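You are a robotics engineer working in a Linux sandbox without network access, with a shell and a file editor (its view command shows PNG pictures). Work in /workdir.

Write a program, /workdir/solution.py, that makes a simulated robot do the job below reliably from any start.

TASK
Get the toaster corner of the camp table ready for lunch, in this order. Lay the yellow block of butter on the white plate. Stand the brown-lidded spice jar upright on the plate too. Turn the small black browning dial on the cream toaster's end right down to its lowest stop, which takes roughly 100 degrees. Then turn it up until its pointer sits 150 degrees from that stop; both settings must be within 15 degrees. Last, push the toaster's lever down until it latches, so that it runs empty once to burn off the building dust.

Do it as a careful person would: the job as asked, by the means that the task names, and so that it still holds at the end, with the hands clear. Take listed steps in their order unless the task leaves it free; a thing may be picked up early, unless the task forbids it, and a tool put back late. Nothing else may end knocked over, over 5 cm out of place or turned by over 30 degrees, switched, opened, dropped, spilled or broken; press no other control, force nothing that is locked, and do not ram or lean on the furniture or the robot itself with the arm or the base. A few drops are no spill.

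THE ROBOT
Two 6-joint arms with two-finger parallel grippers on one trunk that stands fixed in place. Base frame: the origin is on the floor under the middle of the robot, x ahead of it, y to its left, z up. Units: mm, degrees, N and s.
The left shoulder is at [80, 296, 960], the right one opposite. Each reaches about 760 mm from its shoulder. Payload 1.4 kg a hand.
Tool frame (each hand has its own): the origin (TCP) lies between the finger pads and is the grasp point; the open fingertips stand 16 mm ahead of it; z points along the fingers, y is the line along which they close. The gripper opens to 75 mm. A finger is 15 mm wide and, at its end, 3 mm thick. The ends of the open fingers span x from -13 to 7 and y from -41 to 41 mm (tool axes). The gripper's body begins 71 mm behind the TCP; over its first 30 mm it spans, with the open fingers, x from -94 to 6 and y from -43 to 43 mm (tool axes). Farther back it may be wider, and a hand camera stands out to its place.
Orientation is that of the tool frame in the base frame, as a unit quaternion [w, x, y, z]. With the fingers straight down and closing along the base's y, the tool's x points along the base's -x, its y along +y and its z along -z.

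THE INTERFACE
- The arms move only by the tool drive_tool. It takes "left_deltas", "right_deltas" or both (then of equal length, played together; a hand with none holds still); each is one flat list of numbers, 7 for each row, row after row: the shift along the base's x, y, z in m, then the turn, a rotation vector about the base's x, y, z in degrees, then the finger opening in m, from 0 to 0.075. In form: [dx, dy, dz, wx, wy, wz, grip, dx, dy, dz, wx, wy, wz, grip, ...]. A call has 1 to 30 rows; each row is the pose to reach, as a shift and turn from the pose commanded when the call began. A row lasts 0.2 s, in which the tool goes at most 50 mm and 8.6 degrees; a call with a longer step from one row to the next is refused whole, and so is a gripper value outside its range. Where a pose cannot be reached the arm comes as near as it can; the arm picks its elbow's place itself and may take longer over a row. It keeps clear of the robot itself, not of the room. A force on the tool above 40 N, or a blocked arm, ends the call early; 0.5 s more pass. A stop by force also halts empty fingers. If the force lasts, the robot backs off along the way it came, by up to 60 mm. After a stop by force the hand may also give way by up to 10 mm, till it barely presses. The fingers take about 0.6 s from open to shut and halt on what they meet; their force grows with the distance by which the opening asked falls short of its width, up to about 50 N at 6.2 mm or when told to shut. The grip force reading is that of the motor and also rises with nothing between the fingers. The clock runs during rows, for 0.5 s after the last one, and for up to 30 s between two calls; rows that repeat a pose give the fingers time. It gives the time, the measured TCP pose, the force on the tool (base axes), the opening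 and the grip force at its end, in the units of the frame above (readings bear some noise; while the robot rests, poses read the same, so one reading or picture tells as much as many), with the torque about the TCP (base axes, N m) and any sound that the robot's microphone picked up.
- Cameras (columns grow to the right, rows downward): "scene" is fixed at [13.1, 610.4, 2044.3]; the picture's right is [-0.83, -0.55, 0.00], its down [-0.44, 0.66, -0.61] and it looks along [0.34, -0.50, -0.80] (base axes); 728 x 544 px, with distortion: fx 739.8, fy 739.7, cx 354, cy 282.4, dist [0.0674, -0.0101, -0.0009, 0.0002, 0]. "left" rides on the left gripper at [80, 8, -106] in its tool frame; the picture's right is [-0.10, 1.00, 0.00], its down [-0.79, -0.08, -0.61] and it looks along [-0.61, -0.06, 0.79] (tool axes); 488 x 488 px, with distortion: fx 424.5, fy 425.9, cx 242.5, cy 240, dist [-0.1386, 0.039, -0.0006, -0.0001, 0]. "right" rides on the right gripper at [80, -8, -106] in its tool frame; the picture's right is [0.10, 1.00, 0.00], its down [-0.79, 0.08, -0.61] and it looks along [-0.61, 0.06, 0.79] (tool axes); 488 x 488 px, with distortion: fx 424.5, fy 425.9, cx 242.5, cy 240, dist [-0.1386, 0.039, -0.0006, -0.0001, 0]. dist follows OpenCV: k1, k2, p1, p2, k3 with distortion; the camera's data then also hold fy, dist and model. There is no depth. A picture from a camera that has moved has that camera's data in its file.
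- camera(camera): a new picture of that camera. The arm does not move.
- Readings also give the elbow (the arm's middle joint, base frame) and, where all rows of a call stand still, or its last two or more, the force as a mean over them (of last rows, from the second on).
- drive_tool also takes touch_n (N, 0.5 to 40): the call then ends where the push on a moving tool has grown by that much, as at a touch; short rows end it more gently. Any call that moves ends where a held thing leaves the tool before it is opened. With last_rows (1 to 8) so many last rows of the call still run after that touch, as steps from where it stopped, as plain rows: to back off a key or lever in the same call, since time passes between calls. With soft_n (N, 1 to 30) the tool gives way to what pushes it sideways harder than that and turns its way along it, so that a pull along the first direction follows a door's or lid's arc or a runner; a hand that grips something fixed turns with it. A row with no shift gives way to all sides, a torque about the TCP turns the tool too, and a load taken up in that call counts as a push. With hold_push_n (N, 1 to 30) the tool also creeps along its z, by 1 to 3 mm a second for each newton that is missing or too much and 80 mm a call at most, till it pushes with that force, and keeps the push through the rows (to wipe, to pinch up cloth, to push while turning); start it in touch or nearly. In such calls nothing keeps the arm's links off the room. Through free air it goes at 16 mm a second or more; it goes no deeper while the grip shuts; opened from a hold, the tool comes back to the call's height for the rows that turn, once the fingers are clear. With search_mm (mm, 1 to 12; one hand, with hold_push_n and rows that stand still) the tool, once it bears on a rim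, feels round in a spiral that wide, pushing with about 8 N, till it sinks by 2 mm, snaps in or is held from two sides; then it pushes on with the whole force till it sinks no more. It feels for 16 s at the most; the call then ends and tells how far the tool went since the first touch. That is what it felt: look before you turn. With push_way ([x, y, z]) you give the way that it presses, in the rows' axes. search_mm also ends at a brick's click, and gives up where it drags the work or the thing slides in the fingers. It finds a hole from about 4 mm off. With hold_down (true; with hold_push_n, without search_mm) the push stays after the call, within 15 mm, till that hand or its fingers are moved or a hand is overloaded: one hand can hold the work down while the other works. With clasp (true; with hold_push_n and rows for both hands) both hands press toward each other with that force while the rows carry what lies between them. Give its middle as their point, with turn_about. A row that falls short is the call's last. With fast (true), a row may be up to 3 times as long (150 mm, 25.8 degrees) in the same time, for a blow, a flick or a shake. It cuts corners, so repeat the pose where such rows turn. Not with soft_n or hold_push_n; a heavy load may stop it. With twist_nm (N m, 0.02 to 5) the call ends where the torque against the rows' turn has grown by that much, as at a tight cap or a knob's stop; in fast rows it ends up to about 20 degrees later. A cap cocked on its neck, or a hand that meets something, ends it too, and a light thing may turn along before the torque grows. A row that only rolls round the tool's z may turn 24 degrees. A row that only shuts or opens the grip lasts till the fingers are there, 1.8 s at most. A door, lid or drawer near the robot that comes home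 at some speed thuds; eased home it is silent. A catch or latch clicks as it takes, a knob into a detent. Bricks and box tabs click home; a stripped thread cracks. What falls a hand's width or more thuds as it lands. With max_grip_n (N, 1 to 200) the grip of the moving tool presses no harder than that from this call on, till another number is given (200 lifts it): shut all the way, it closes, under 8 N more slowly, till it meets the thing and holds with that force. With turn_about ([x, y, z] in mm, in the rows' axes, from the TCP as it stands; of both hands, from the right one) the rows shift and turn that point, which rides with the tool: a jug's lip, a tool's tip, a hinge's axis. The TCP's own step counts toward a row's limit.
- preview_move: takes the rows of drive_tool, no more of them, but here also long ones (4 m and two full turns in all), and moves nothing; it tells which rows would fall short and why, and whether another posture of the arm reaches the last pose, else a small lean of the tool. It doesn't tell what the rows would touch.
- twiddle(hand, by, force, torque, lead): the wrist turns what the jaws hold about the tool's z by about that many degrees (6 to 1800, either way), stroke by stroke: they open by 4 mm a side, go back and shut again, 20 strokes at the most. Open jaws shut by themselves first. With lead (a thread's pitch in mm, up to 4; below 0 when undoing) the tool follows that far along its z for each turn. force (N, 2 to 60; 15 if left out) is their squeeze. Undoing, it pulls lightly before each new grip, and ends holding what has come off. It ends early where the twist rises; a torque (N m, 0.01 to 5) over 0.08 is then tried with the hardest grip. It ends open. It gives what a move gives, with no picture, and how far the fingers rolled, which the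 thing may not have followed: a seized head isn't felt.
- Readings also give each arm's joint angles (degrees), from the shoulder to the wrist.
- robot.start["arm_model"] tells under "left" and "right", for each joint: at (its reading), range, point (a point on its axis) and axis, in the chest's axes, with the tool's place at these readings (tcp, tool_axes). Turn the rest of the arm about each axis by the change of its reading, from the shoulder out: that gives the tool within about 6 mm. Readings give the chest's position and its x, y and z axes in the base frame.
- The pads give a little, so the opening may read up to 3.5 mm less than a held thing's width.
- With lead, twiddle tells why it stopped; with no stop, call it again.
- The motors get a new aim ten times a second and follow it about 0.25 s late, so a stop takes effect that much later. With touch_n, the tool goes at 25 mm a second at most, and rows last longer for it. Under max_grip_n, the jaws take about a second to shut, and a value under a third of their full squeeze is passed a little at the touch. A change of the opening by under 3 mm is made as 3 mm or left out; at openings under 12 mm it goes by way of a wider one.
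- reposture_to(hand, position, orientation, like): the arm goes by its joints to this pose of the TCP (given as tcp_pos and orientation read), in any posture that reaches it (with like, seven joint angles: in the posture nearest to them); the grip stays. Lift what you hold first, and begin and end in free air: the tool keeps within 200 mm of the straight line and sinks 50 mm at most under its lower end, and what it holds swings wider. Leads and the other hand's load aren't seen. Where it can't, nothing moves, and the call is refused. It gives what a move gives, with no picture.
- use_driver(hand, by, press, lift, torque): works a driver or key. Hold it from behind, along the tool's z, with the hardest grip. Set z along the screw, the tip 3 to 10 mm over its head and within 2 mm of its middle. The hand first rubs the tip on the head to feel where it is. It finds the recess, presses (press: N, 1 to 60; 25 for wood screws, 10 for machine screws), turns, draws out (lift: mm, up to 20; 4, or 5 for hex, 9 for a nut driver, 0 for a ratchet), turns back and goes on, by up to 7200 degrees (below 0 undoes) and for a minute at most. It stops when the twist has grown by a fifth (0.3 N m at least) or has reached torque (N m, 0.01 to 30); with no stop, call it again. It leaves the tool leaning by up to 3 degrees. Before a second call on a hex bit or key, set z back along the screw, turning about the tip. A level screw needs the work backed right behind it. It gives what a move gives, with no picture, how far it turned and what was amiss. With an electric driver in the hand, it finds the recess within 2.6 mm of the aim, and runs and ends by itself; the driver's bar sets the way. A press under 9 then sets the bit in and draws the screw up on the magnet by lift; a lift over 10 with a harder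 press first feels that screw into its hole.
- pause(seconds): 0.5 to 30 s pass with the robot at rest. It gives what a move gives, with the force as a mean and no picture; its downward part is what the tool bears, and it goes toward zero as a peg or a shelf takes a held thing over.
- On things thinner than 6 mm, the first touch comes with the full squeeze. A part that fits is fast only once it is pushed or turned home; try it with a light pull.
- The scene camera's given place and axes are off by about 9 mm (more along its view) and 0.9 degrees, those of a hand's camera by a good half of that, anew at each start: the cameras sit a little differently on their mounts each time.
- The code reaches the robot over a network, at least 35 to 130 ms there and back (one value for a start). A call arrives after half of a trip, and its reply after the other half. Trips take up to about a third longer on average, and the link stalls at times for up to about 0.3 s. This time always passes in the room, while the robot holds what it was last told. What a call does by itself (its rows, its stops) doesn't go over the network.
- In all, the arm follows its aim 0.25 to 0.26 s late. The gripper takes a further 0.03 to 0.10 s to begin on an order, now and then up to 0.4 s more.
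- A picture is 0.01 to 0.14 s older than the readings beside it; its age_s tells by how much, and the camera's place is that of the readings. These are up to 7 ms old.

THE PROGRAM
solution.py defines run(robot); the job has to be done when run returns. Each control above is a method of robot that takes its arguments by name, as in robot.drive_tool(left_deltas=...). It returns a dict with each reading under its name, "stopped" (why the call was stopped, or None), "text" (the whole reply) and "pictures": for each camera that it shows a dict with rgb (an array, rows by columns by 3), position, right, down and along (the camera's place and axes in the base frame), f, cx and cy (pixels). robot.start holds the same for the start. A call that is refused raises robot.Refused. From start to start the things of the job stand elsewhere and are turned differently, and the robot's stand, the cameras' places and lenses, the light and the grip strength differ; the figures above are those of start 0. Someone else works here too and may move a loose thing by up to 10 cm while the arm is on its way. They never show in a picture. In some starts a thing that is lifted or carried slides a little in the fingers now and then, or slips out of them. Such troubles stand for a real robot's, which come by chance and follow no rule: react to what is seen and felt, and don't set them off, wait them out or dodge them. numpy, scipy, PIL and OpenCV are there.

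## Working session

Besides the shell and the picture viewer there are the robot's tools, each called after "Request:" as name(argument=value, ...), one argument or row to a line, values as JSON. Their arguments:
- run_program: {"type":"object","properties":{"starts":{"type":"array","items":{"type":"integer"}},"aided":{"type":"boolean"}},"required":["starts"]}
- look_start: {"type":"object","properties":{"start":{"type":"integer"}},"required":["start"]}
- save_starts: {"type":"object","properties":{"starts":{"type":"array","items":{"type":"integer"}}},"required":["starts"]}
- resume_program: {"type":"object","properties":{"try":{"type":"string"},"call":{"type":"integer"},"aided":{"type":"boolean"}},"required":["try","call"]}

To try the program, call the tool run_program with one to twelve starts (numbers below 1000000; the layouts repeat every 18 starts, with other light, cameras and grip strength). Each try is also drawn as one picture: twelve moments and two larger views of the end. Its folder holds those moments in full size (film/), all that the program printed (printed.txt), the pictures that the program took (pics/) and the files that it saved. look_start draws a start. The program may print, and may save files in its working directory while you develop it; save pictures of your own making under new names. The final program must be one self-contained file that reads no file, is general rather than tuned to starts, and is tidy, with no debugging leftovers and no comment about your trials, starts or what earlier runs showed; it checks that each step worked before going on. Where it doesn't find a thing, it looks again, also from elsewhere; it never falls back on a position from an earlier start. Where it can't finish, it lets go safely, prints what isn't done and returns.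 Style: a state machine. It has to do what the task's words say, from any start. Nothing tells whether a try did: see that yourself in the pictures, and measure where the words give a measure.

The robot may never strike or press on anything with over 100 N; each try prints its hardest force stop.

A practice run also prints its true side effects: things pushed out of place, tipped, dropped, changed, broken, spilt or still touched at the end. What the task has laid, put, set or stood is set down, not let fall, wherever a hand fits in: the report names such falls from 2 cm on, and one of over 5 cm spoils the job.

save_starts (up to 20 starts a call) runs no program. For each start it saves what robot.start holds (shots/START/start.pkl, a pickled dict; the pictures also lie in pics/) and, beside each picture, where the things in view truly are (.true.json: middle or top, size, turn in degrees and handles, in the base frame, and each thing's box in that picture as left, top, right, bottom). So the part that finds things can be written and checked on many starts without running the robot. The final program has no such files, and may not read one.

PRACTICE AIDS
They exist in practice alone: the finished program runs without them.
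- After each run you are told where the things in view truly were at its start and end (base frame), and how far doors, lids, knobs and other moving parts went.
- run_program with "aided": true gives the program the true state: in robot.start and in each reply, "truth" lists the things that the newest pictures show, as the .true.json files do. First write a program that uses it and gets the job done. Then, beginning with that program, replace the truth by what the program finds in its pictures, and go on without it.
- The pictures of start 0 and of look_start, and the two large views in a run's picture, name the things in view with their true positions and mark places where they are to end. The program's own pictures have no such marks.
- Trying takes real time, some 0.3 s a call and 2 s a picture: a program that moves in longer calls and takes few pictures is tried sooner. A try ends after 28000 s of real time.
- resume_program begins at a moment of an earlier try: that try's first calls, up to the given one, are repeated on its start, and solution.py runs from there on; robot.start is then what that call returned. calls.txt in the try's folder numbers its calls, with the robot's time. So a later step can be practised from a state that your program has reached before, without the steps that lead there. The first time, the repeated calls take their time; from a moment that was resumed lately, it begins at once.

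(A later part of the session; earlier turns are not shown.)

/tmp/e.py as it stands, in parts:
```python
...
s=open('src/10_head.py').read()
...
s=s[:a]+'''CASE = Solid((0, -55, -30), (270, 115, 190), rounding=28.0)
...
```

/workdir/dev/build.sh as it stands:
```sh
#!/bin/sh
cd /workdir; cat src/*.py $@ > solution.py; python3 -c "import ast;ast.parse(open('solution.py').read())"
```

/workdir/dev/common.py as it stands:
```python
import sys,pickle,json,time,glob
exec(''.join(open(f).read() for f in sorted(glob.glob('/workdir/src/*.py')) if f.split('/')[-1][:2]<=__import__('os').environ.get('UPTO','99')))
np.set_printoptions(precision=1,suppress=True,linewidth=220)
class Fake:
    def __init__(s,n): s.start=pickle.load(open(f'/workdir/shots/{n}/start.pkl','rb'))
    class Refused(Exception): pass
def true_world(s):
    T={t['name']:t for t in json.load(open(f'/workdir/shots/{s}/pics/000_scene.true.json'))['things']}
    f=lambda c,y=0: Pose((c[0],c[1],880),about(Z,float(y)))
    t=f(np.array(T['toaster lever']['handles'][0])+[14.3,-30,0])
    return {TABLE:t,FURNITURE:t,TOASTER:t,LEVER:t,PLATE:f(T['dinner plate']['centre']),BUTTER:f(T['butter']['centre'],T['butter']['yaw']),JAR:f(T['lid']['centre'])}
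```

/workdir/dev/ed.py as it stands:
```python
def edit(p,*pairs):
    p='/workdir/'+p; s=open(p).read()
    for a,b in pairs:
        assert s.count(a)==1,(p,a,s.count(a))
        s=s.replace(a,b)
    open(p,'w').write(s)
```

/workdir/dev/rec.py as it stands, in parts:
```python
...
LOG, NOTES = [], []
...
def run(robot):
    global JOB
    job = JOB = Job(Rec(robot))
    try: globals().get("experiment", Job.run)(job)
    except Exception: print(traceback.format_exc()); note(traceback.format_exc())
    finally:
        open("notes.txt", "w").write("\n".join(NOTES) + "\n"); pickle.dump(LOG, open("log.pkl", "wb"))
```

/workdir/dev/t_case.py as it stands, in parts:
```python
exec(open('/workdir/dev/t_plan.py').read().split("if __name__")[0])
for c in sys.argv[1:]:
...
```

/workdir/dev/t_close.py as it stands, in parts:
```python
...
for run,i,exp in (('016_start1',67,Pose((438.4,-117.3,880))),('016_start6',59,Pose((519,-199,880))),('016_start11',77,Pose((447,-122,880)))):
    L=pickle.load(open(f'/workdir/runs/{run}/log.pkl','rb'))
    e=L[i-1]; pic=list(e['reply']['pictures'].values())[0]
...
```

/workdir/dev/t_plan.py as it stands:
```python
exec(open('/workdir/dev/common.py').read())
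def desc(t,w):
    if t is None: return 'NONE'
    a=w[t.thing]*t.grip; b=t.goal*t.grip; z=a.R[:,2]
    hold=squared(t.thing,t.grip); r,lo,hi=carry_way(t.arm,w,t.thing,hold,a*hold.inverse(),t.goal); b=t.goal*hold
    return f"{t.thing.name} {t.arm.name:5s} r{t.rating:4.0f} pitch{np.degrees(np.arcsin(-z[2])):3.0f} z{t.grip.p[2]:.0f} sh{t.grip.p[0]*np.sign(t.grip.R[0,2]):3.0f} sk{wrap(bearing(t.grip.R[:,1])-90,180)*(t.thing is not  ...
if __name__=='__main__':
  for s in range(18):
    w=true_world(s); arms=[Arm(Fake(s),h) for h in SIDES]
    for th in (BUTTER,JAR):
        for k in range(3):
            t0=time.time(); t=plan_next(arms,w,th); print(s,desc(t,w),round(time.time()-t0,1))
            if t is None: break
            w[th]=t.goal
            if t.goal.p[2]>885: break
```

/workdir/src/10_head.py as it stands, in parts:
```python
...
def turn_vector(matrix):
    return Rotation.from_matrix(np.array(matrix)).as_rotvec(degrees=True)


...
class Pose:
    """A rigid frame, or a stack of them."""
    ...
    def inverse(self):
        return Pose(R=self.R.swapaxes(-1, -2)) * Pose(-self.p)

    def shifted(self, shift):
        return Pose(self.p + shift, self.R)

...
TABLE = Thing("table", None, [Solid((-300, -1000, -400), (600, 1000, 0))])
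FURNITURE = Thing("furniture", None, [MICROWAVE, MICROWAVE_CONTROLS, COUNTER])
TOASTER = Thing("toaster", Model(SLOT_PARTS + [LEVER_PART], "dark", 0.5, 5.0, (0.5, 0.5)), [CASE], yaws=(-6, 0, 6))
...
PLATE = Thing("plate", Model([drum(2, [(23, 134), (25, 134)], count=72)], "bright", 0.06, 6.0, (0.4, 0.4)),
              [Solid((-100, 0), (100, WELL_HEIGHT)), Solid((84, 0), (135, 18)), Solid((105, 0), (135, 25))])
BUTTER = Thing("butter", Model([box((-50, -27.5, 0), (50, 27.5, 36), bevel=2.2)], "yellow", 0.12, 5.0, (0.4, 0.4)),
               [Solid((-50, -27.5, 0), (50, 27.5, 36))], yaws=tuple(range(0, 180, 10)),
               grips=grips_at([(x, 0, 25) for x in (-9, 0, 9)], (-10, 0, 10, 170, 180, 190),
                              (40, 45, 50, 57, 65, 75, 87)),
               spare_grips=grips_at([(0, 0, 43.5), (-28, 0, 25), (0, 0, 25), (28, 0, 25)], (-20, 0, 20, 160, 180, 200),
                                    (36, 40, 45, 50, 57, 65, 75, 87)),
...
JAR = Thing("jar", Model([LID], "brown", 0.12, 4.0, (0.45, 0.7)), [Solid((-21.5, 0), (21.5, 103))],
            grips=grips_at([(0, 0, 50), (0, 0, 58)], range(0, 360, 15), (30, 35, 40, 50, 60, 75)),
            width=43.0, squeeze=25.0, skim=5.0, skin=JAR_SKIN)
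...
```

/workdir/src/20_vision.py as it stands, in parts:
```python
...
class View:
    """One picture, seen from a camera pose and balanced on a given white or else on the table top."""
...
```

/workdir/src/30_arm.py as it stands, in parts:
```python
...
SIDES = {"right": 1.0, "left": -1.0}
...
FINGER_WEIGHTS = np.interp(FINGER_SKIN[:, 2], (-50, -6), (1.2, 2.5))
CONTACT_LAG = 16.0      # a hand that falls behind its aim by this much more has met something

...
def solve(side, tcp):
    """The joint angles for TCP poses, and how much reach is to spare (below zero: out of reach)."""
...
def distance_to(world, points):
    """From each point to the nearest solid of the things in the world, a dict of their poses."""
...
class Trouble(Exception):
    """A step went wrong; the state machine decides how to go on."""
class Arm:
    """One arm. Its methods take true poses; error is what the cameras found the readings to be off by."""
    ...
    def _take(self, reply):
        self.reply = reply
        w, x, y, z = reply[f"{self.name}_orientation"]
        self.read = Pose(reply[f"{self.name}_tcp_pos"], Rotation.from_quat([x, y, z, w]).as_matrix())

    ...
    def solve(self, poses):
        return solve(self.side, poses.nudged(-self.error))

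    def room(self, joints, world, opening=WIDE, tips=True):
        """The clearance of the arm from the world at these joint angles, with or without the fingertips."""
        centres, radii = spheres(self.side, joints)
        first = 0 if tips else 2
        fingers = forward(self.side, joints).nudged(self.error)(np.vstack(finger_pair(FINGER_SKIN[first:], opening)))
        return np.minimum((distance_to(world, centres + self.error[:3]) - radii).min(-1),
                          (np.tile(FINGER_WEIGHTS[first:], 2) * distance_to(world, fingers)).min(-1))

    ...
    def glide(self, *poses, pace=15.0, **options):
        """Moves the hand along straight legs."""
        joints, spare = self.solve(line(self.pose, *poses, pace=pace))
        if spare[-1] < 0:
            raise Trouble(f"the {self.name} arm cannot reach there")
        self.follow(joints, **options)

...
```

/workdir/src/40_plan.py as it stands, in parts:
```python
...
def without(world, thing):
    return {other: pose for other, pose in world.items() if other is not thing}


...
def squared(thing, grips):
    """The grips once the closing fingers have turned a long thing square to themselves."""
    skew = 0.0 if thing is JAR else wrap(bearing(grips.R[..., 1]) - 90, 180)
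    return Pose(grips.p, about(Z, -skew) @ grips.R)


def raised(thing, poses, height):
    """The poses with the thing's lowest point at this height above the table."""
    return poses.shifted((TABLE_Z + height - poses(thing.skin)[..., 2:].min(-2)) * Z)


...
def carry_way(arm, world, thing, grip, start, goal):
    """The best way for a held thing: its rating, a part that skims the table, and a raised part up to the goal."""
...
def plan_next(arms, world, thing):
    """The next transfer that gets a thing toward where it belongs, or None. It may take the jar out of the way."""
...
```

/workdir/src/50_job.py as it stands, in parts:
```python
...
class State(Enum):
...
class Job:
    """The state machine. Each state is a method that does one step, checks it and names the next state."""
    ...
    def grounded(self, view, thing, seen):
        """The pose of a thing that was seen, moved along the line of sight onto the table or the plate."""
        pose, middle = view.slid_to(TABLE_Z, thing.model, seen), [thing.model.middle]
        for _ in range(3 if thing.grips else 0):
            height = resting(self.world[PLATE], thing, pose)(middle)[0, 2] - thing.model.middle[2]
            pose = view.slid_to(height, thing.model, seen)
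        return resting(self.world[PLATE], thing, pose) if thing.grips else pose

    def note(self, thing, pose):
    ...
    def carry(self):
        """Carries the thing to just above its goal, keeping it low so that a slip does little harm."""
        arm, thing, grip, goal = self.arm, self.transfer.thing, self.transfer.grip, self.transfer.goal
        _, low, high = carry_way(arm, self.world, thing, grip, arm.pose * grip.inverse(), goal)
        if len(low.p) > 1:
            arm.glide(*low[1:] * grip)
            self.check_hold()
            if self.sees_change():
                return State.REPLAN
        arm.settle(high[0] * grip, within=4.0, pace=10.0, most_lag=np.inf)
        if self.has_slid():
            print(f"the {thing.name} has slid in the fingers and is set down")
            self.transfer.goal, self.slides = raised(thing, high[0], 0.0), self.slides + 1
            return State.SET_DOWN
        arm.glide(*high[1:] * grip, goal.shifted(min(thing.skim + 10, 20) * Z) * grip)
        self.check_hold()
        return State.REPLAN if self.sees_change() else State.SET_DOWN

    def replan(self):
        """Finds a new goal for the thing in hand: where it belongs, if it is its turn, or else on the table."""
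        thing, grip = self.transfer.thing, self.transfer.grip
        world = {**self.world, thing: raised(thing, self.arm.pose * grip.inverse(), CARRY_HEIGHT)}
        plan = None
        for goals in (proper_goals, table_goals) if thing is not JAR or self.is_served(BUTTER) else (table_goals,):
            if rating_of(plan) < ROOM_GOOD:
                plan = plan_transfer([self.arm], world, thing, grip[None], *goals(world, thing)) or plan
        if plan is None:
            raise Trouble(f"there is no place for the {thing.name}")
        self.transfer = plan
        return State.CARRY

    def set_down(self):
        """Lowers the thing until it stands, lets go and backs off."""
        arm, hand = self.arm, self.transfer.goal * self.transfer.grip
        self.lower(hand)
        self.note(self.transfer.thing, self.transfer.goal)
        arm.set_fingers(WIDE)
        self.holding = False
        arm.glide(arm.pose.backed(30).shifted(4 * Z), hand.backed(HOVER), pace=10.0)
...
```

```bash
cd /workdir; python3 - <<'E'
exec(open('dev/ed.py').read())
edit('dev/rec.py',('pickle.dump(LOG, open("log.pkl", "wb"))','pickle.dump(LOG, open("log.pkl", "wb")); pickle.dump(job.robot.start, open("start.pkl", "wb"))'))
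E
cat > dev/replay.py <<'E'
exec(open('/workdir/dev/t_plan.py').read().split("if __name__")[0])
import os
class Stop(BaseException): pass
class Replay:
    class Refused(Exception): pass
    def __init__(s,run,upto):
        s.L=pickle.load(open(f'/workdir/runs/{run}/log.pkl','rb')); s.i=0; s.upto=upto
        f=f'/workdir/runs/{run}/start.pkl'
        s.start=pickle.load(open(f if os.path.exists(f) else f"/workdir/shots/{run.split('start')[1]}/start.pkl",'rb'))
    def __getattr__(s,name):
        def call(**kw):
            if s.i>=s.upto: raise Stop()
            e=s.L[s.i]; s.i+=1
            assert e['call']==name,(s.i,name,e['call'])
            return e['reply']
        return call
def replay(run,upto,state=None):
    """Runs until call upto has been answered and then, if given, until that state begins."""
    job=Job(Replay(run,upto))
    if state:
        f=getattr(job,state)
        def g():
            if job.robot.i>=upto: raise Stop()
            return f()
        setattr(job,state,g)
    try: job.run()
    except Stop: pass
    return job
E
cat > /tmp/a.py <<'E'
exec(open('/workdir/dev/replay.py').read())
job=replay('023_start19',73,'carry'); t=job.transfer; arm=t.arm; w=job.world
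print({k.name:(v.p,v.yaw) for k,v in w.items()}); print(t.grip.p,t.grip.R,t.goal.p,t.goal.yaw)
start=arm.pose*t.grip.inverse(); print('start',start.p,turn_vector(start.R), 'joints',arm.joints,arm.solve(arm.pose)[1])
r,low,high=carry_way(arm,w,t.thing,t.grip,start,t.goal); print(r,low.p,high.p); print(arm.solve(low*t.grip),arm.solve(high*t.grip))
print('dist',distance_to(without(without(w,BUTTER),TABLE),start(BUTTER.skin)).min(), arm.room(arm.joints,without(w,BUTTER),55))
pickle.dump(({k.name:(v.p,v.R) for k,v in w.items()},t.grip.p,t.grip.R,t.goal.p,t.goal.R,arm.error,arm.read.p,arm.read.R),open('/tmp/s19.pkl','wb'))
E
python3 /tmp/a.py; grep -v "locate" runs/023_start20/notes.txt | grep -B8 -A6 "cannot reach" | cut -c1-230
```

```text
[117]  l t218 n5 at [639.  29. 927.] off [-0.4  4.4  1.3  0.1 -0.   0.3] dq [ -4.6   7.3 -12.7   4.8  -3.7  -2.8] strain [-0.   0.8 -1.3  0.8  0.1  0.2] F [-3.  4.  1.] gap 38.1 0.0
[118]  l t219 n1 at [640.  24. 924.] off [ 0.  -0.  -1.5  0.2  0.2  0.1] dq [ 0.3  1.  -1.7  0.7 -0.1  0.1] strain [-0.   0.4 -0.6  0.2 -0.   0.1] F [-10.  11.   0.] gap 38.1 0.0
[118] == DIAL_DOWN
[119]   correct left by [-1.4  5.2 -0.6  0.1 -0.6 -0.2] error [14.5 14.7 -3.2 -1.8 -1.5  2.3]
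[119]   pointer 99.67913560057292
[120]  l t221 n8 at [656.  34. 916.] off [-0.2  0.4 -1.6 -0.3  0.2  0.3] dq [  0.1  12.5 -11.3 -14.2   7.9 -31.3] strain [-0.   0.2 -0.1 -0.7 -0.1 -0.6] F [ 2. -2.  1.] gap 38.1 0.0
[121]   correct left by [ 0.8  1.9 -0.4  0.2 -0.6 -0.6] error [15.3 16.5 -3.6 -1.5 -2.1  1.7]
[121]   pointer 100.06129767764818
[121] TROUBLE in dial_down the left arm cannot reach there
[121] == RECOVER
[122]  l t223 n2 at [657.  39. 933.] off [-0.6  3.8 16.6  0.3 -1.8  1.5] dq [0. 0. 0. 0. 0. 0.] strain [ 0.   1.4 -0.7  2.1 -1.7  1.7] F [-2.  2.  4.] gap 74.5 0.0
[123]  l t225 n10 at [590.   4. 946.] off [-1.1  0.3 -4.9  0.6  0.6 -0. ] dq [  6.9 -11.2  16.5   1.8   6.5   7.5] strain [-0.1 -0.3 -0.4 -0.2 -0.  -0. ] F [ 10. -11.  -2.] gap 74.9 0.1
[123] == PARK
[127]  l t247 n98 at [193. 317. 988.] off [ 0.7  0.6  4.  -0.1 -1.2  0.1] dq [ -47.6 -106.9   79.7   75.   -73.    51.6] strain [ 0.4  0.6  0.2 -0.4  0.2  0.3] F [ 1. -2.  3.] gap 74.9 0.1
[127] == SURVEYTraceback (most recent call last):
  File "/tmp/a.py", line 2, in <module>
    job=replay('023_start19',73,'carry'); t=job.transfer; arm=t.arm; w=job.world
  File "<string>", line 26, in replay
  File "<string>", line 1012, in run
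  File "<string>", line 1207, in pick
  File "<string>", line 594, in glide
  File "<string>", line 583, in follow
  File "<string>", line 14, in call
AssertionError: (28, 'drive_tool', 'camera')
```

```bash
cd /workdir; grep -n "locate" runs/023_start19/notes.txt | tail -12 | cut -c1-150; cat > /tmp/a.py <<'E'
exec(open('/workdir/dev/replay.py').read())
L=pickle.load(open('/workdir/runs/023_start19/log.pkl','rb'))
arms=[Arm(Fake(19),h) for h in SIDES]; arm=arms[0]
job=Job(Fake(19))
fits=L[57]['fits']; 
def g(e,k,th):
    parts,col,con,pose,cam,hid=e['fits'][k]; v=View(e['reply']['pictures']['scene'],Pose(*cam)); return job.grounded(v,th,Pose(*pose))
w=job.world
for k,th in enumerate((TOASTER,PLATE,BUTTER)): job.note(th,g(L[57],k,th))
job.note(JAR,g(L[58],0,JAR)); w[TABLE]=w[FURNITURE]=w[TOASTER]
arm.error=L[60]['error']; arms[1].error=[e['error'] for e in L if e.get('arm')=='left' and 'error' in e][-1]
t=plan_next(arms,w,BUTTER); print(desc(t,w))
arm.error=L[70]['error']; arm._take(L[70]['reply']); t.grip=squared(BUTTER,t.grip).shifted(-2*Z)
print({k.name:(v.p,v.yaw) for k,v in w.items()}); print(t.grip.p,t.grip.R,t.goal.p,t.goal.yaw)
start=arm.pose*t.grip.inverse(); print('start',start.p,turn_vector(start.R), 'joints',arm.joints,arm.solve(arm.pose)[1])
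r,low,high=carry_way(arm,w,t.thing,t.grip,start,t.goal); print(r,low.p,high.p); print(arm.solve(low*t.grip),arm.solve(high*t.grip))
print('dist',distance_to(without(without(w,BUTTER),TABLE),start(BUTTER.skin)).min(), arm.room(arm.joints,without(w,BUTTER),55))
E
python3 /tmp/a.py
```

```text
59:[49]   locate bright 1 (array([511.5, 171.7, 883.6]), 0.1, [0.75, 0.83])
60:[49]   locate yellow 1 (array([560.1, -84.2, 872.6]), 51.6, [1.0, 0.99])
61:[50]   locate brown 1 (array([ 599.1, -217.6,  883.3]), 1.1, [1.0, 0.97])
65:[53]   locate yellow 1 (array([616.9, -92.4, 882.5]), 54.6, [0.92, 0.59])
73:[58]   locate dark 3 (array([683.9, -30. , 880. ]), 1.0, [0.83, 0.94])
74:[58]   locate bright 1 (array([511.4, 171.5, 883.3]), 0.4, [0.75, 0.84])
75:[58]   locate yellow 1 (array([ 628.6, -100.2,  871.4]), 53.2, [1.0, 0.89])
76:[59]   locate brown 1 (array([ 599.1, -217.5,  883.5]), 1.2, [1.0, 0.97])
80:[62]   locate yellow 1 (array([625.5, -90.4, 880.9]), 53.7, [1.0, 0.84])
84:[65]   locate yellow 1 (array([629.5, -94.3, 881. ]), 53.6, [1.0, 0.78])
90:[72]   locate bright 1 (array([511.5, 171.8, 883.6]), 0.1, [0.75, 0.84])
91:[72]   locate brown 1 NoneTraceback (most recent call last):
  File "/tmp/a.py", line 12, in <module>
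    t=plan_next(arms,w,BUTTER); print(desc(t,w))
  File "<string>", line 876, in plan_next
  File "<string>", line 850, in proper_goals
KeyError: Thing(name='jar', model=Model(parts=[array([[ 18.6,   0. ,  85.5],
       [ 18.1,   4.1,  85.5],
       [ 16.8,   8.1,  85.5],
       [ 14.5,  11.6,  85.5],
       [ 11.6,  14.5,  85.5],
       [  8.1,  16.8,  85.5],
       [  4.1,  18.1,  85.5],
       [  0. ,  18.6,  85.5],
       [ -4.1,  18.1,  85.5],
       [ -8.1,  16.8,  85.5],
       [-11.6,  14.5,  85.5],
       [-14.5,  11.6,  85.5],
       [-16.8,   8.1,  85.5],
       [-18.1,   4.1,  85.5],
       [-18.6,   0. ,  85.5],
       [-18.1,  -4.1,  85.5],
       [-16.8,  -8.1,  85.5],
       [-14.5, -11.6,  85.5],
       [-11.6, -14.5,  85.5],
       [ -8.1, -16.8,  85.5],
       [ -4.1, -18.1,  85.5],
       [ -0. , -18.6,  85.5],
       [  4.1, -18.1,  85.5],
       [  8.1, -16.8,  85.5],
       [ 11.6, -14.5,  85.5],
       [ 14.5, -11.6,  85.5],
       [ 16.8,  -8.1,  85.5],
       [ 18.1,  -4.1,  85.5],
       [ 18.6,   0. , 101. ],
       [ 18.1,   4.1, 101. ],
       [ 16.8,   8.1, 101. ],
       [ 14.5,  11.6, 101. ],
       [ 11.6,  14.5, 101. ],
       [  8.1,  16.8, 101. ],
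       [  4.1,  18.1, 101. ],
       [  0. ,  18.6, 101. ],
       [ -4.1,  18.1, 101. ],
       [ -8.1,  16.8, 101. ],
       [-11.6,  14.5, 101. ],
       [-14.5,  11.6, 101. ],
       [-16.8,   8.1, 101. ],
       [-18.1,   4.1, 101. ],
       [-18.6,   0. , 101. ],
       [-18.1,  -4.1, 101. ],
       [-16.8,  -8.1, 101. ],
       [-14.5, -11.6, 101. ],
       [-11.6, -14.5, 101. ],
       [ -8.1, -16.8, 101. ],
       [ -4.1, -18.1, 101. ],
       [ -0. , -18.6, 101. ],
       [  4.1, -18.1, 101. ],
       [  8.1, -16.8, 101. ],
       [ 11.6, -14.5, 101. ],
       [ 14.5, -11.6, 101. ],
       [ 16.8,  -8.1, 101. ],
       [ 18.1,  -4.1, 101. ],
       [ 17.2,   0. , 102.5],
       [ 16.8,   3.8, 102.5],
       [ 15.5,   7.5, 102.5],
       [ 13.4,  10.7, 102.5],
       [ 10.7,  13.4, 102.5],
       [  7.5,  15.5, 102.5],
       [  3.8,  16.8, 102.5],
       [  0. ,  17.2, 102.5],
       [ -3.8,  16.8, 102.5],
       [ -7.5,  15.5, 102.5],
       [-10.7,  13.4, 102.5],
       [-13.4,  10.7, 102.5],
       [-15.5,   7.5, 102.5],
       [-16.8,   3.8, 102.5],
       [-17.2,   0. , 102.5],
       [-16.8,  -3.8, 102.5],
       [-15.5,  -7.5, 102.5],
       [-13.4, -10.7, 102.5],
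       [-10.7, -13.4, 102.5],
       [ -7.5, -15.5, 102.5],
       [ -3.8, -16.8, 102.5],
       [ -0. , -17.2, 102.5],
       [  3.8, -16.8, 102.5],
       [  7.5, -15.5, 102.5],
       [ 10.7, -13.4, 102.5],
       [ 13.4, -10.7, 102.5],
       [ 15.5,  -7.5, 102.5],
       [ 16.8,  -3.8, 102.5]])], colour='brown', contrast=0.12, margin=4.0, agreement=(0.45, 0.7)), solids=[Solid(low=(-21.5, 0), high=(21.5, 103), rounding=0.0)], yaws=(0,), grips=<__main__.Pose object at 0x7f41dbcc84d0>, spare_grips=None, width=43.0, squeeze=25.0, skim=5.0, skin=array([[ 21.5,   0. ,   0. ],
       [ 18.6,  10.7,   0. ],
       [ 10.8,  18.6,   0. ],
       [  0. ,  21.5,   0. ],
       [-10.7,  18.6,   0. ],
       [-18.6,  10.7,   0. ],
       [-21.5,   0. ,   0. ],
       [-18.6, -10.7,   0. ],
       [-10.8, -18.6,   0. ],
       [ -0. , -21.5,   0. ],
       [ 10.8, -18.6,   0. ],
       [ 18.6, -10.8,   0. ],
       [ 21.5,   0. ,  25. ],
       [ 18.6,  10.7,  25. ],
       [ 10.8,  18.6,  25. ],
       [  0. ,  21.5,  25. ],
       [-10.7,  18.6,  25. ],
       [-18.6,  10.7,  25. ],
       [-21.5,   0. ,  25. ],
       [-18.6, -10.7,  25. ],
       [-10.8, -18.6,  25. ],
       [ -0. , -21.5,  25. ],
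       [ 10.8, -18.6,  25. ],
       [ 18.6, -10.8,  25. ],
       [ 21.5,   0. ,  50. ],
       [ 18.6,  10.7,  50. ],
       [ 10.8,  18.6,  50. ],
       [  0. ,  21.5,  50. ],
       [-10.7,  18.6,  50. ],
       [-18.6,  10.7,  50. ],
       [-21.5,   0. ,  50. ],
       [-18.6, -10.7,  50. ],
       [-10.8, -18.6,  50. ],
       [ -0. , -21.5,  50. ],
       [ 10.8, -18.6,  50. ],
       [ 18.6, -10.8,  50. ],
       [ 21.5,   0. ,  75. ],
       [ 18.6,  10.7,  75. ],
       [ 10.8,  18.6,  75. ],
       [  0. ,  21.5,  75. ],
       [-10.7,  18.6,  75. ],
       [-18.6,  10.7,  75. ],
       [-21.5,   0. ,  75. ],
       [-18.6, -10.7,  75. ],
       [-10.8, -18.6,  75. ],
       [ -0. , -21.5,  75. ],
       [ 10.8, -18.6,  75. ],
       [ 18.6, -10.8,  75. ],
       [ 21.5,   0. , 103. ],
       [ 18.6,  10.7, 103. ],
       [ 10.8,  18.6, 103. ],
       [  0. ,  21.5, 103. ],
       [-10.7,  18.6, 103. ],
       [-18.6,  10.7, 103. ],
       [-21.5,   0. , 103. ],
       [-18.6, -10.7, 103. ],
       [-10.8, -18.6, 103. ],
       [ -0. , -21.5, 103. ],
       [ 10.8, -18.6, 103. ],
       [ 18.6, -10.8, 103. ]]), marking='bright')
```

```bash
cd /workdir; sed -i 's/^job.note(JAR,g(L\[58\],0,JAR)); /job.note(JAR,g(L[58],0,JAR)); w=job.world; /' /tmp/a.py; python3 /tmp/a.py 2>&1 | cut -c1-250 | head -60
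```

```text
butter right r   9 pitch 50 z25 sh  0 sk  0 head   53->   21 sp  12,  68 at('TABLE', array([546.6, -21. ])) way  5 low9 high1 h20 gate140
{'toaster': (array([681.8, -28.6, 880. ]), np.float64(1.020761110581393)), 'lever': (array([681.8, -28.6, 880. ]), np.float64(1.020761110581393)), 'plate': (array([510.3, 170. , 880. ]), np.float64(0.3904973174776379)), 'butter': (array([629.3, -94.1
[ 0.  0. 23.] [[-0.8  0.   0.6]
 [ 0.   1.   0. ]
 [-0.6  0.  -0.8]] [546.6 -21.  880. ] 21.020761110581393
start [618.7 -95.8 886.8] [ 0.3  3.5 53.8] joints [ 15.6  62.7  30.6  58.1  65.7 -26.1] 5.558307706706842
-0.48840241213613356 [] [[618.7 -95.8 903.4]
 [609.7 -86.5 903. ]
 [600.7 -77.1 902.5]
 [591.7 -67.8 902.1]
 [582.7 -58.4 901.7]
 [573.7 -49.1 901.3]
 [564.7 -39.7 900.8]
 [555.7 -30.4 900.4]
 [546.6 -21.  900. ]]
(array([], shape=(0, 6), dtype=float64), array([], dtype=float64)) (array([[ 15.6,  69.2,  13.8,  68.5,  65.7, -26.1],
       [ 17.3,  56.7,  38.7,  53.9,  68.9, -20.9],
       [ 19.1,  51.7,  48.3,  47.4,  72.3, -15.8],
       [ 20.9,  48.1,  55. ,  42.7,  75.8, -10.8],
       [ 22.9,  45.4,  60.1,  39.2,  79.6,  -5.9],
       [ 24.9,  43.2,  64.1,  36.6,  83.4,  -1.1],
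       [ 26.9,  41.6,  67.1,  34.7,  87.4,   3.7],
       [ 29.1,  40.4,  69.2,  33.6,  91.4,   8.4],
       [ 31.2,  39.6,  70.6,  33.2,  95.4,  13.3]]), array([-0.1, 12.2, 23.3, 33.1, 41.7, 48.9, 54.8, 59.3, 62.3]))
dist 13.180028282779425 15.008548414005979
```

```bash
cd /workdir; for r in 023_start18 023_start20 023_start21 023_start22 023_start23 019_start12 019_start15; do echo $r; sed -n '/== PRESS_LEVER/,/== PARK/p' runs/$r/notes.txt | cut -c1-215 | sed 's/dq \[[^]]*\]//' | awk 'NR>1' | tail -n 8 | head -n 6; done
```

```text
023_start18
[152]  r t283 n3 at [ 608.    1. 1048.] off [ 2.   2.4  5.9  1.  -1.2 -0.2]  strain [-0.3  1.   1.1  4.3 -0.7 -0.4] F [-2. -2.  3.] gap 0.0 38.4
[153]  r t284 n3 at [ 608.   -2. 1047.] off [ 2.5 -0.4 11.   0.8 -1.7 -0.1]  strain [-0.2  1.8  0.9  5.7 -0.9 -0.1] F [4. 3. 7.] gap 0.0 38.7
[154] TROUBLE in follow the right arm was stopped: stopped in row 20 (right hand): the force on the tool passed its limit at 40 N (the readings are from after the stop); the commanded pose is now the measured one
[154] TROUBLE in press_lever the right arm was stopped: stopped in row 20 (right hand): the force on the tool passed its limit at 40 N (the readings are from after the stop); the commanded pose is now the measured o
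[154] == RECOVER
[155]  r t290 n2 at [603.  -2. 981.] off [-0.5  0.4 -0.3 -0.1  0.1  0.5]  strain [ 0.   0.1 -0.2  0.1  0.4  0.3] F [2. 1. 1.] gap 75.0 0.1
023_start20
[213]  l t412 n3 at [ 653.   61. 1046.] off [ 1.8 -2.6  7.9 -0.5 -1.4 -0.3]  strain [-0.   1.5  1.   4.9 -0.5  0.2] F [ 1. -0.  6.] gap 0.0 38.5
[214]  l t413 n3 at [ 653.   64. 1039.] off [ 1.1 -0.   5.2 -0.4 -0.6  0.3]  strain [-0.   1.5  1.6  4.8 -0.7 -0. ] F [ 2. -1.  6.] gap 0.0 38.1
[215] TROUBLE in follow the left arm was stopped: stopped in row 19 (left hand): the force on the tool passed its limit at 46 N (the readings are from after the stop); the commanded pose is now the measured one
[215] TROUBLE in press_lever the left arm was stopped: stopped in row 19 (left hand): the force on the tool passed its limit at 46 N (the readings are from after the stop); the commanded pose is now the measured one
[215] == RECOVER
[216]  l t419 n2 at [647.  63. 978.] off [-2.9  0.7 -4.6  0.6  1.4 -0.2]  strain [-0.  -0.   0.2 -1.7  0.2 -0.1] F [-3.  2. -1.] gap 74.9 0.1
023_start21
[189]  l t363 n3 at [ 692.   51. 1049.] off [ 0.9 -1.7  7.7 -0.6 -1.1 -0.3]  strain [-0.1  0.3  0.8  3.6 -0.2 -0.1] F [ 5. -2.  4.] gap 0.0 39.1
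[190]  l t364 n3 at [ 693.   53. 1047.] off [ 2.1  0.2  9.5 -0.8 -1.4  0.2]  strain [-0.   0.5  1.3  4.4 -0.3 -0.2] F [ 4. -2.  4.] gap 0.0 38.5
[191]  l t366 n3 at [ 691.   52. 1039.] off [-0.1 -0.9  4.3 -0.2 -0.6 -0.1]  strain [-0.1  0.8  1.3  4.8 -0.2 -0.1] F [ 4. -2.  5.] gap 0.0 38.6
[192]  l t367 n3 at [ 693.   53. 1035.] off [ 1.9  0.6  8.2 -0.7 -1.3  0.3]  strain [ 0.   1.   1.5  5.7 -0.4 -0.3] F [-5.  3.  2.] gap 0.0 38.4
[193]  l t373 n30 at [ 688.   52. 1006.] off [-2.7 -0.8 -8.1  0.9  0.7 -0.6]  strain [-0.1 -0.4 -0.2 -0.4  0.3  0.3] F [ 2. -1. -2.] gap 0.0 38.5
[194]  l t375 n4 at [ 693.   55. 1071.] off [ 2.2  2.4 11.1 -1.  -1.4  0.5]  strain [ 0.1 -0.1  0.5  0.1  0.1 -0.1] F [-7.  3. -3.] gap 0.0 38.6
023_start22
[181]  l t341 n3 at [ 642.   58. 1042.] off [ 0.2 -0.4 -0.7 -0.1 -0.1 -0.1]  strain [-0.2  1.   0.8  2.8 -0.2  0.1] F [-11.   5.  -1.] gap 0.0 42.8
[182]  l t342 n3 at [ 645.   58. 1042.] off [ 2.8 -0.3 11.6 -0.8 -1.7  0.7]  strain [-0.2  1.3  1.5  3.6 -0.9 -0.2] F [ 8. -6.  6.] gap 0.0 43.4
[183]  l t343 n3 at [ 643.   59. 1033.] off [ 1.4  0.6  2.7 -0.5 -0.7 -0.2]  strain [-0.   1.7  0.7  4.8 -0.5 -0. ] F [ 1. -1.  6.] gap 0.0 43.2
[184]  l t344 n3 at [ 645.   57. 1028.] off [ 3.4 -1.8  6.8 -0.5 -1.3  0.2]  strain [-0.1  1.6  1.4  5.7 -0.8  0. ] F [ 2. -1.  6.] gap 0.0 42.9
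[185]  l t351 n30 at [ 641.   60. 1014.] off [-0.5  1.3 -3.4 -0.3  0.5 -0.1]  strain [ 0.2 -0.4  0.5 -0.7  0.3 -0.2] F [-5.  3. -2.] gap 0.0 43.6
[186]  l t352 n4 at [ 644.   58. 1067.] off [ 2.4 -0.7  3.8  0.1 -0.5 -0.1]  strain [ 0.2 -1.3  2.6 -1.5  0.2  0.1] F [-9.  5. -5.] gap 0.0 42.8
023_start23
[149]  r t272 n3 at [ 590.  -77. 1043.] off [ 1.7  1.5  2.9  0.5 -1.  -0.5]  strain [-0.3  0.8  0.6  3.8 -1.  -0.1] F [-6. -6. -0.] gap 0.0 44.8
[150]  r t273 n3 at [ 591.  -79. 1038.] off [ 2.5 -0.2  7.8  0.6 -1.1 -0.4]  strain [-0.2  1.   1.2  4.3 -1.4 -0.3] F [8. 6. 8.] gap 0.0 44.8
[151]  r t274 n3 at [ 591.  -76. 1031.] off [ 1.9  2.6  4.8  0.6 -1.   0.3]  strain [-0.3  1.1  1.3  5.3 -1.1 -0.1] F [4. 2. 7.] gap 0.0 44.9
[152]  r t276 n3 at [ 591.  -79. 1022.] off [ 2.6 -1.   2.9  0.4 -0.7 -0.4]  strain [-0.1  1.2  1.4  5.9 -1.4 -0.3] F [-2. -1.  4.] gap 0.0 44.2
[153]  r t282 n30 at [ 585.  -78. 1013.] off [-3.4  0.3 -5.1 -0.4  1.   1. ]  strain [-0.2 -0.3  0.  -0.9  0.3  0.3] F [-2. -0. -4.] gap 0.0 44.3
[154]  r t284 n4 at [ 591.  -78. 1069.] off [ 2.1  0.3  4.6  0.6 -0.8 -0.2]  strain [-0.1 -0.2  0.3 -0.3  0.3  0.2] F [-9. -6. -5.] gap 0.0 44.2
019_start12
[192]  l t381 n3 at [ 678.   55. 1051.] off [ 1.4  0.2 10.1 -0.9 -1.5  0.2]  strain [ 0.   1.   0.2  3.6 -0.3 -0.3] F [-4.  2.  2.] gap 0.0 37.9
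[193]  l t382 n3 at [ 677.   52. 1050.] off [ 0.5 -2.3 11.5 -0.7 -1.6 -0.1]  strain [-0.1  1.4  0.6  4.5 -0.4 -0.2] F [ 1. -1.  5.] gap 0.0 38.2
[194]  l t383 n3 at [ 678.   55. 1046.] off [ 0.9  0.5  7.9 -0.2 -0.9  0. ]  strain [-0.1  1.7  1.   4.8 -0.4  0. ] F [ 2. -2.  5.] gap 0.0 38.0
[195]  l t385 n3 at [ 679.   53. 1044.] off [ 1.7 -1.3  9.3 -0.7 -1.5 -0.2]  strain [-0.1  2.   1.1  6.1 -0.2  0.1] F [-10.   4.   2.] gap 0.0 38.3
[196]  l t391 n30 at [ 675.   54. 1003.] off [ -2.3  -0.5 -10.3   0.3   1.1   0.4]  strain [-0.2 -0.3 -0.5 -0.4 -0.6 -0.5] F [ 0.  0. -3.] gap 0.0 38.4
[197]  l t393 n4 at [ 679.   55. 1062.] off [ 1.9  0.7  2.2 -0.  -0.6 -0.4]  strain [ 0.  -0.3 -0.7  0.4  0.  -0. ] F [-10.   5.  -4.] gap 0.0 37.5
019_start15
[165]  r t322 n3 at [ 647.  -47. 1051.] off [ 1.5  2.3  5.8  0.5 -0.9  0.1]  strain [-0.1  0.9  1.   5.  -0.1 -0. ] F [4. 2. 5.] gap 0.0 38.4
[166]  r t323 n3 at [ 647.  -50. 1050.] off [ 1.6 -0.4 11.1  0.8 -1.5 -0.2]  strain [-0.   1.5  1.3  5.9 -0.3 -0.1] F [ 1. -0.  4.] gap 0.0 37.9
[167] TROUBLE in follow the right arm was stopped: stopped in row 16 (right hand): the force on the tool passed its limit at 40 N (the readings are from after the stop); the commanded pose is now the measured one
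[167] TROUBLE in press_lever the right arm was stopped: stopped in row 16 (right hand): the force on the tool passed its limit at 40 N (the readings are from after the stop); the commanded pose is now the measured o
[167] == RECOVER
[168]  r t328 n2 at [640. -53. 985.] off [-3.1 -0.7 -6.4 -0.6  1.2  0.3]  strain [-0.   0.  -0.4 -1.   0.3  0. ] F [1. 1. 1.] gap 74.4 0.1
```

```bash
cd /workdir; python3 - <<'E'
exec(open('dev/ed.py').read())
edit('src/30_arm.py',
("""        if spare[-1] < 0:
            raise""","""        if spare[-1] < -SHORTFALL:
            raise"""),
("CONTACT_LAG = 16.0 ","SHORTFALL = 8.0         # a stretched arm may end this far short of a pose\nCONTACT_LAG = 16.0 "))
edit('src/50_job.py',
('''            print(f"the {thing.name} has slid in the fingers and is set down")
            self.transfer.goal, self.slides = raised(thing, high[0], 0.0), self.slides + 1
            return State.SET_DOWN
''','''            self.slides += 1
            return self.break_off("it has slid in the fingers")
'''),
('''        if plan is None:
            raise Trouble(f"there is no place for the {thing.name}")
        self.transfer = plan
        return State.CARRY
''','''        if plan is None:
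            return self.break_off("there is no way on")
        self.transfer = plan
        return State.CARRY

    def break_off(self, reason):
        """Has the thing in hand set down where it is, to be taken anew."""
        thing = self.transfer.thing
        print(f"the {thing.name} is set down again: {reason}")
        self.transfer.goal = raised(thing, self.arm.pose * self.transfer.grip.inverse(), 0.0)
        return State.SET_DOWN
'''))
E
grep -n "break_off" -B3 -A3 src/50_job.py | head -60
```

```text
290-        arm.settle(high[0] * grip, within=4.0, pace=10.0, most_lag=np.inf)
291-        if self.has_slid():
292-            self.slides += 1
293:            return self.break_off("it has slid in the fingers")
294-        arm.glide(*high[1:] * grip, goal.shifted(min(thing.skim + 10, 20) * Z) * grip)
295-        self.check_hold()
296-        return State.REPLAN if self.sees_change() else State.SET_DOWN
--
304-            if rating_of(plan) < ROOM_GOOD:
305-                plan = plan_transfer([self.arm], world, thing, grip[None], *goals(world, thing)) or plan
306-        if plan is None:
307:            return self.break_off("there is no way on")
308-        self.transfer = plan
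309-        return State.CARRY
310-
311:    def break_off(self, reason):
312-        """Has the thing in hand set down where it is, to be taken anew."""
313-        thing = self.transfer.thing
314-        print(f"the {thing.name} is set down again: {reason}")
```

```bash
cd /workdir; dev/build.sh dev/rec.py
```

```text
(no output)
```

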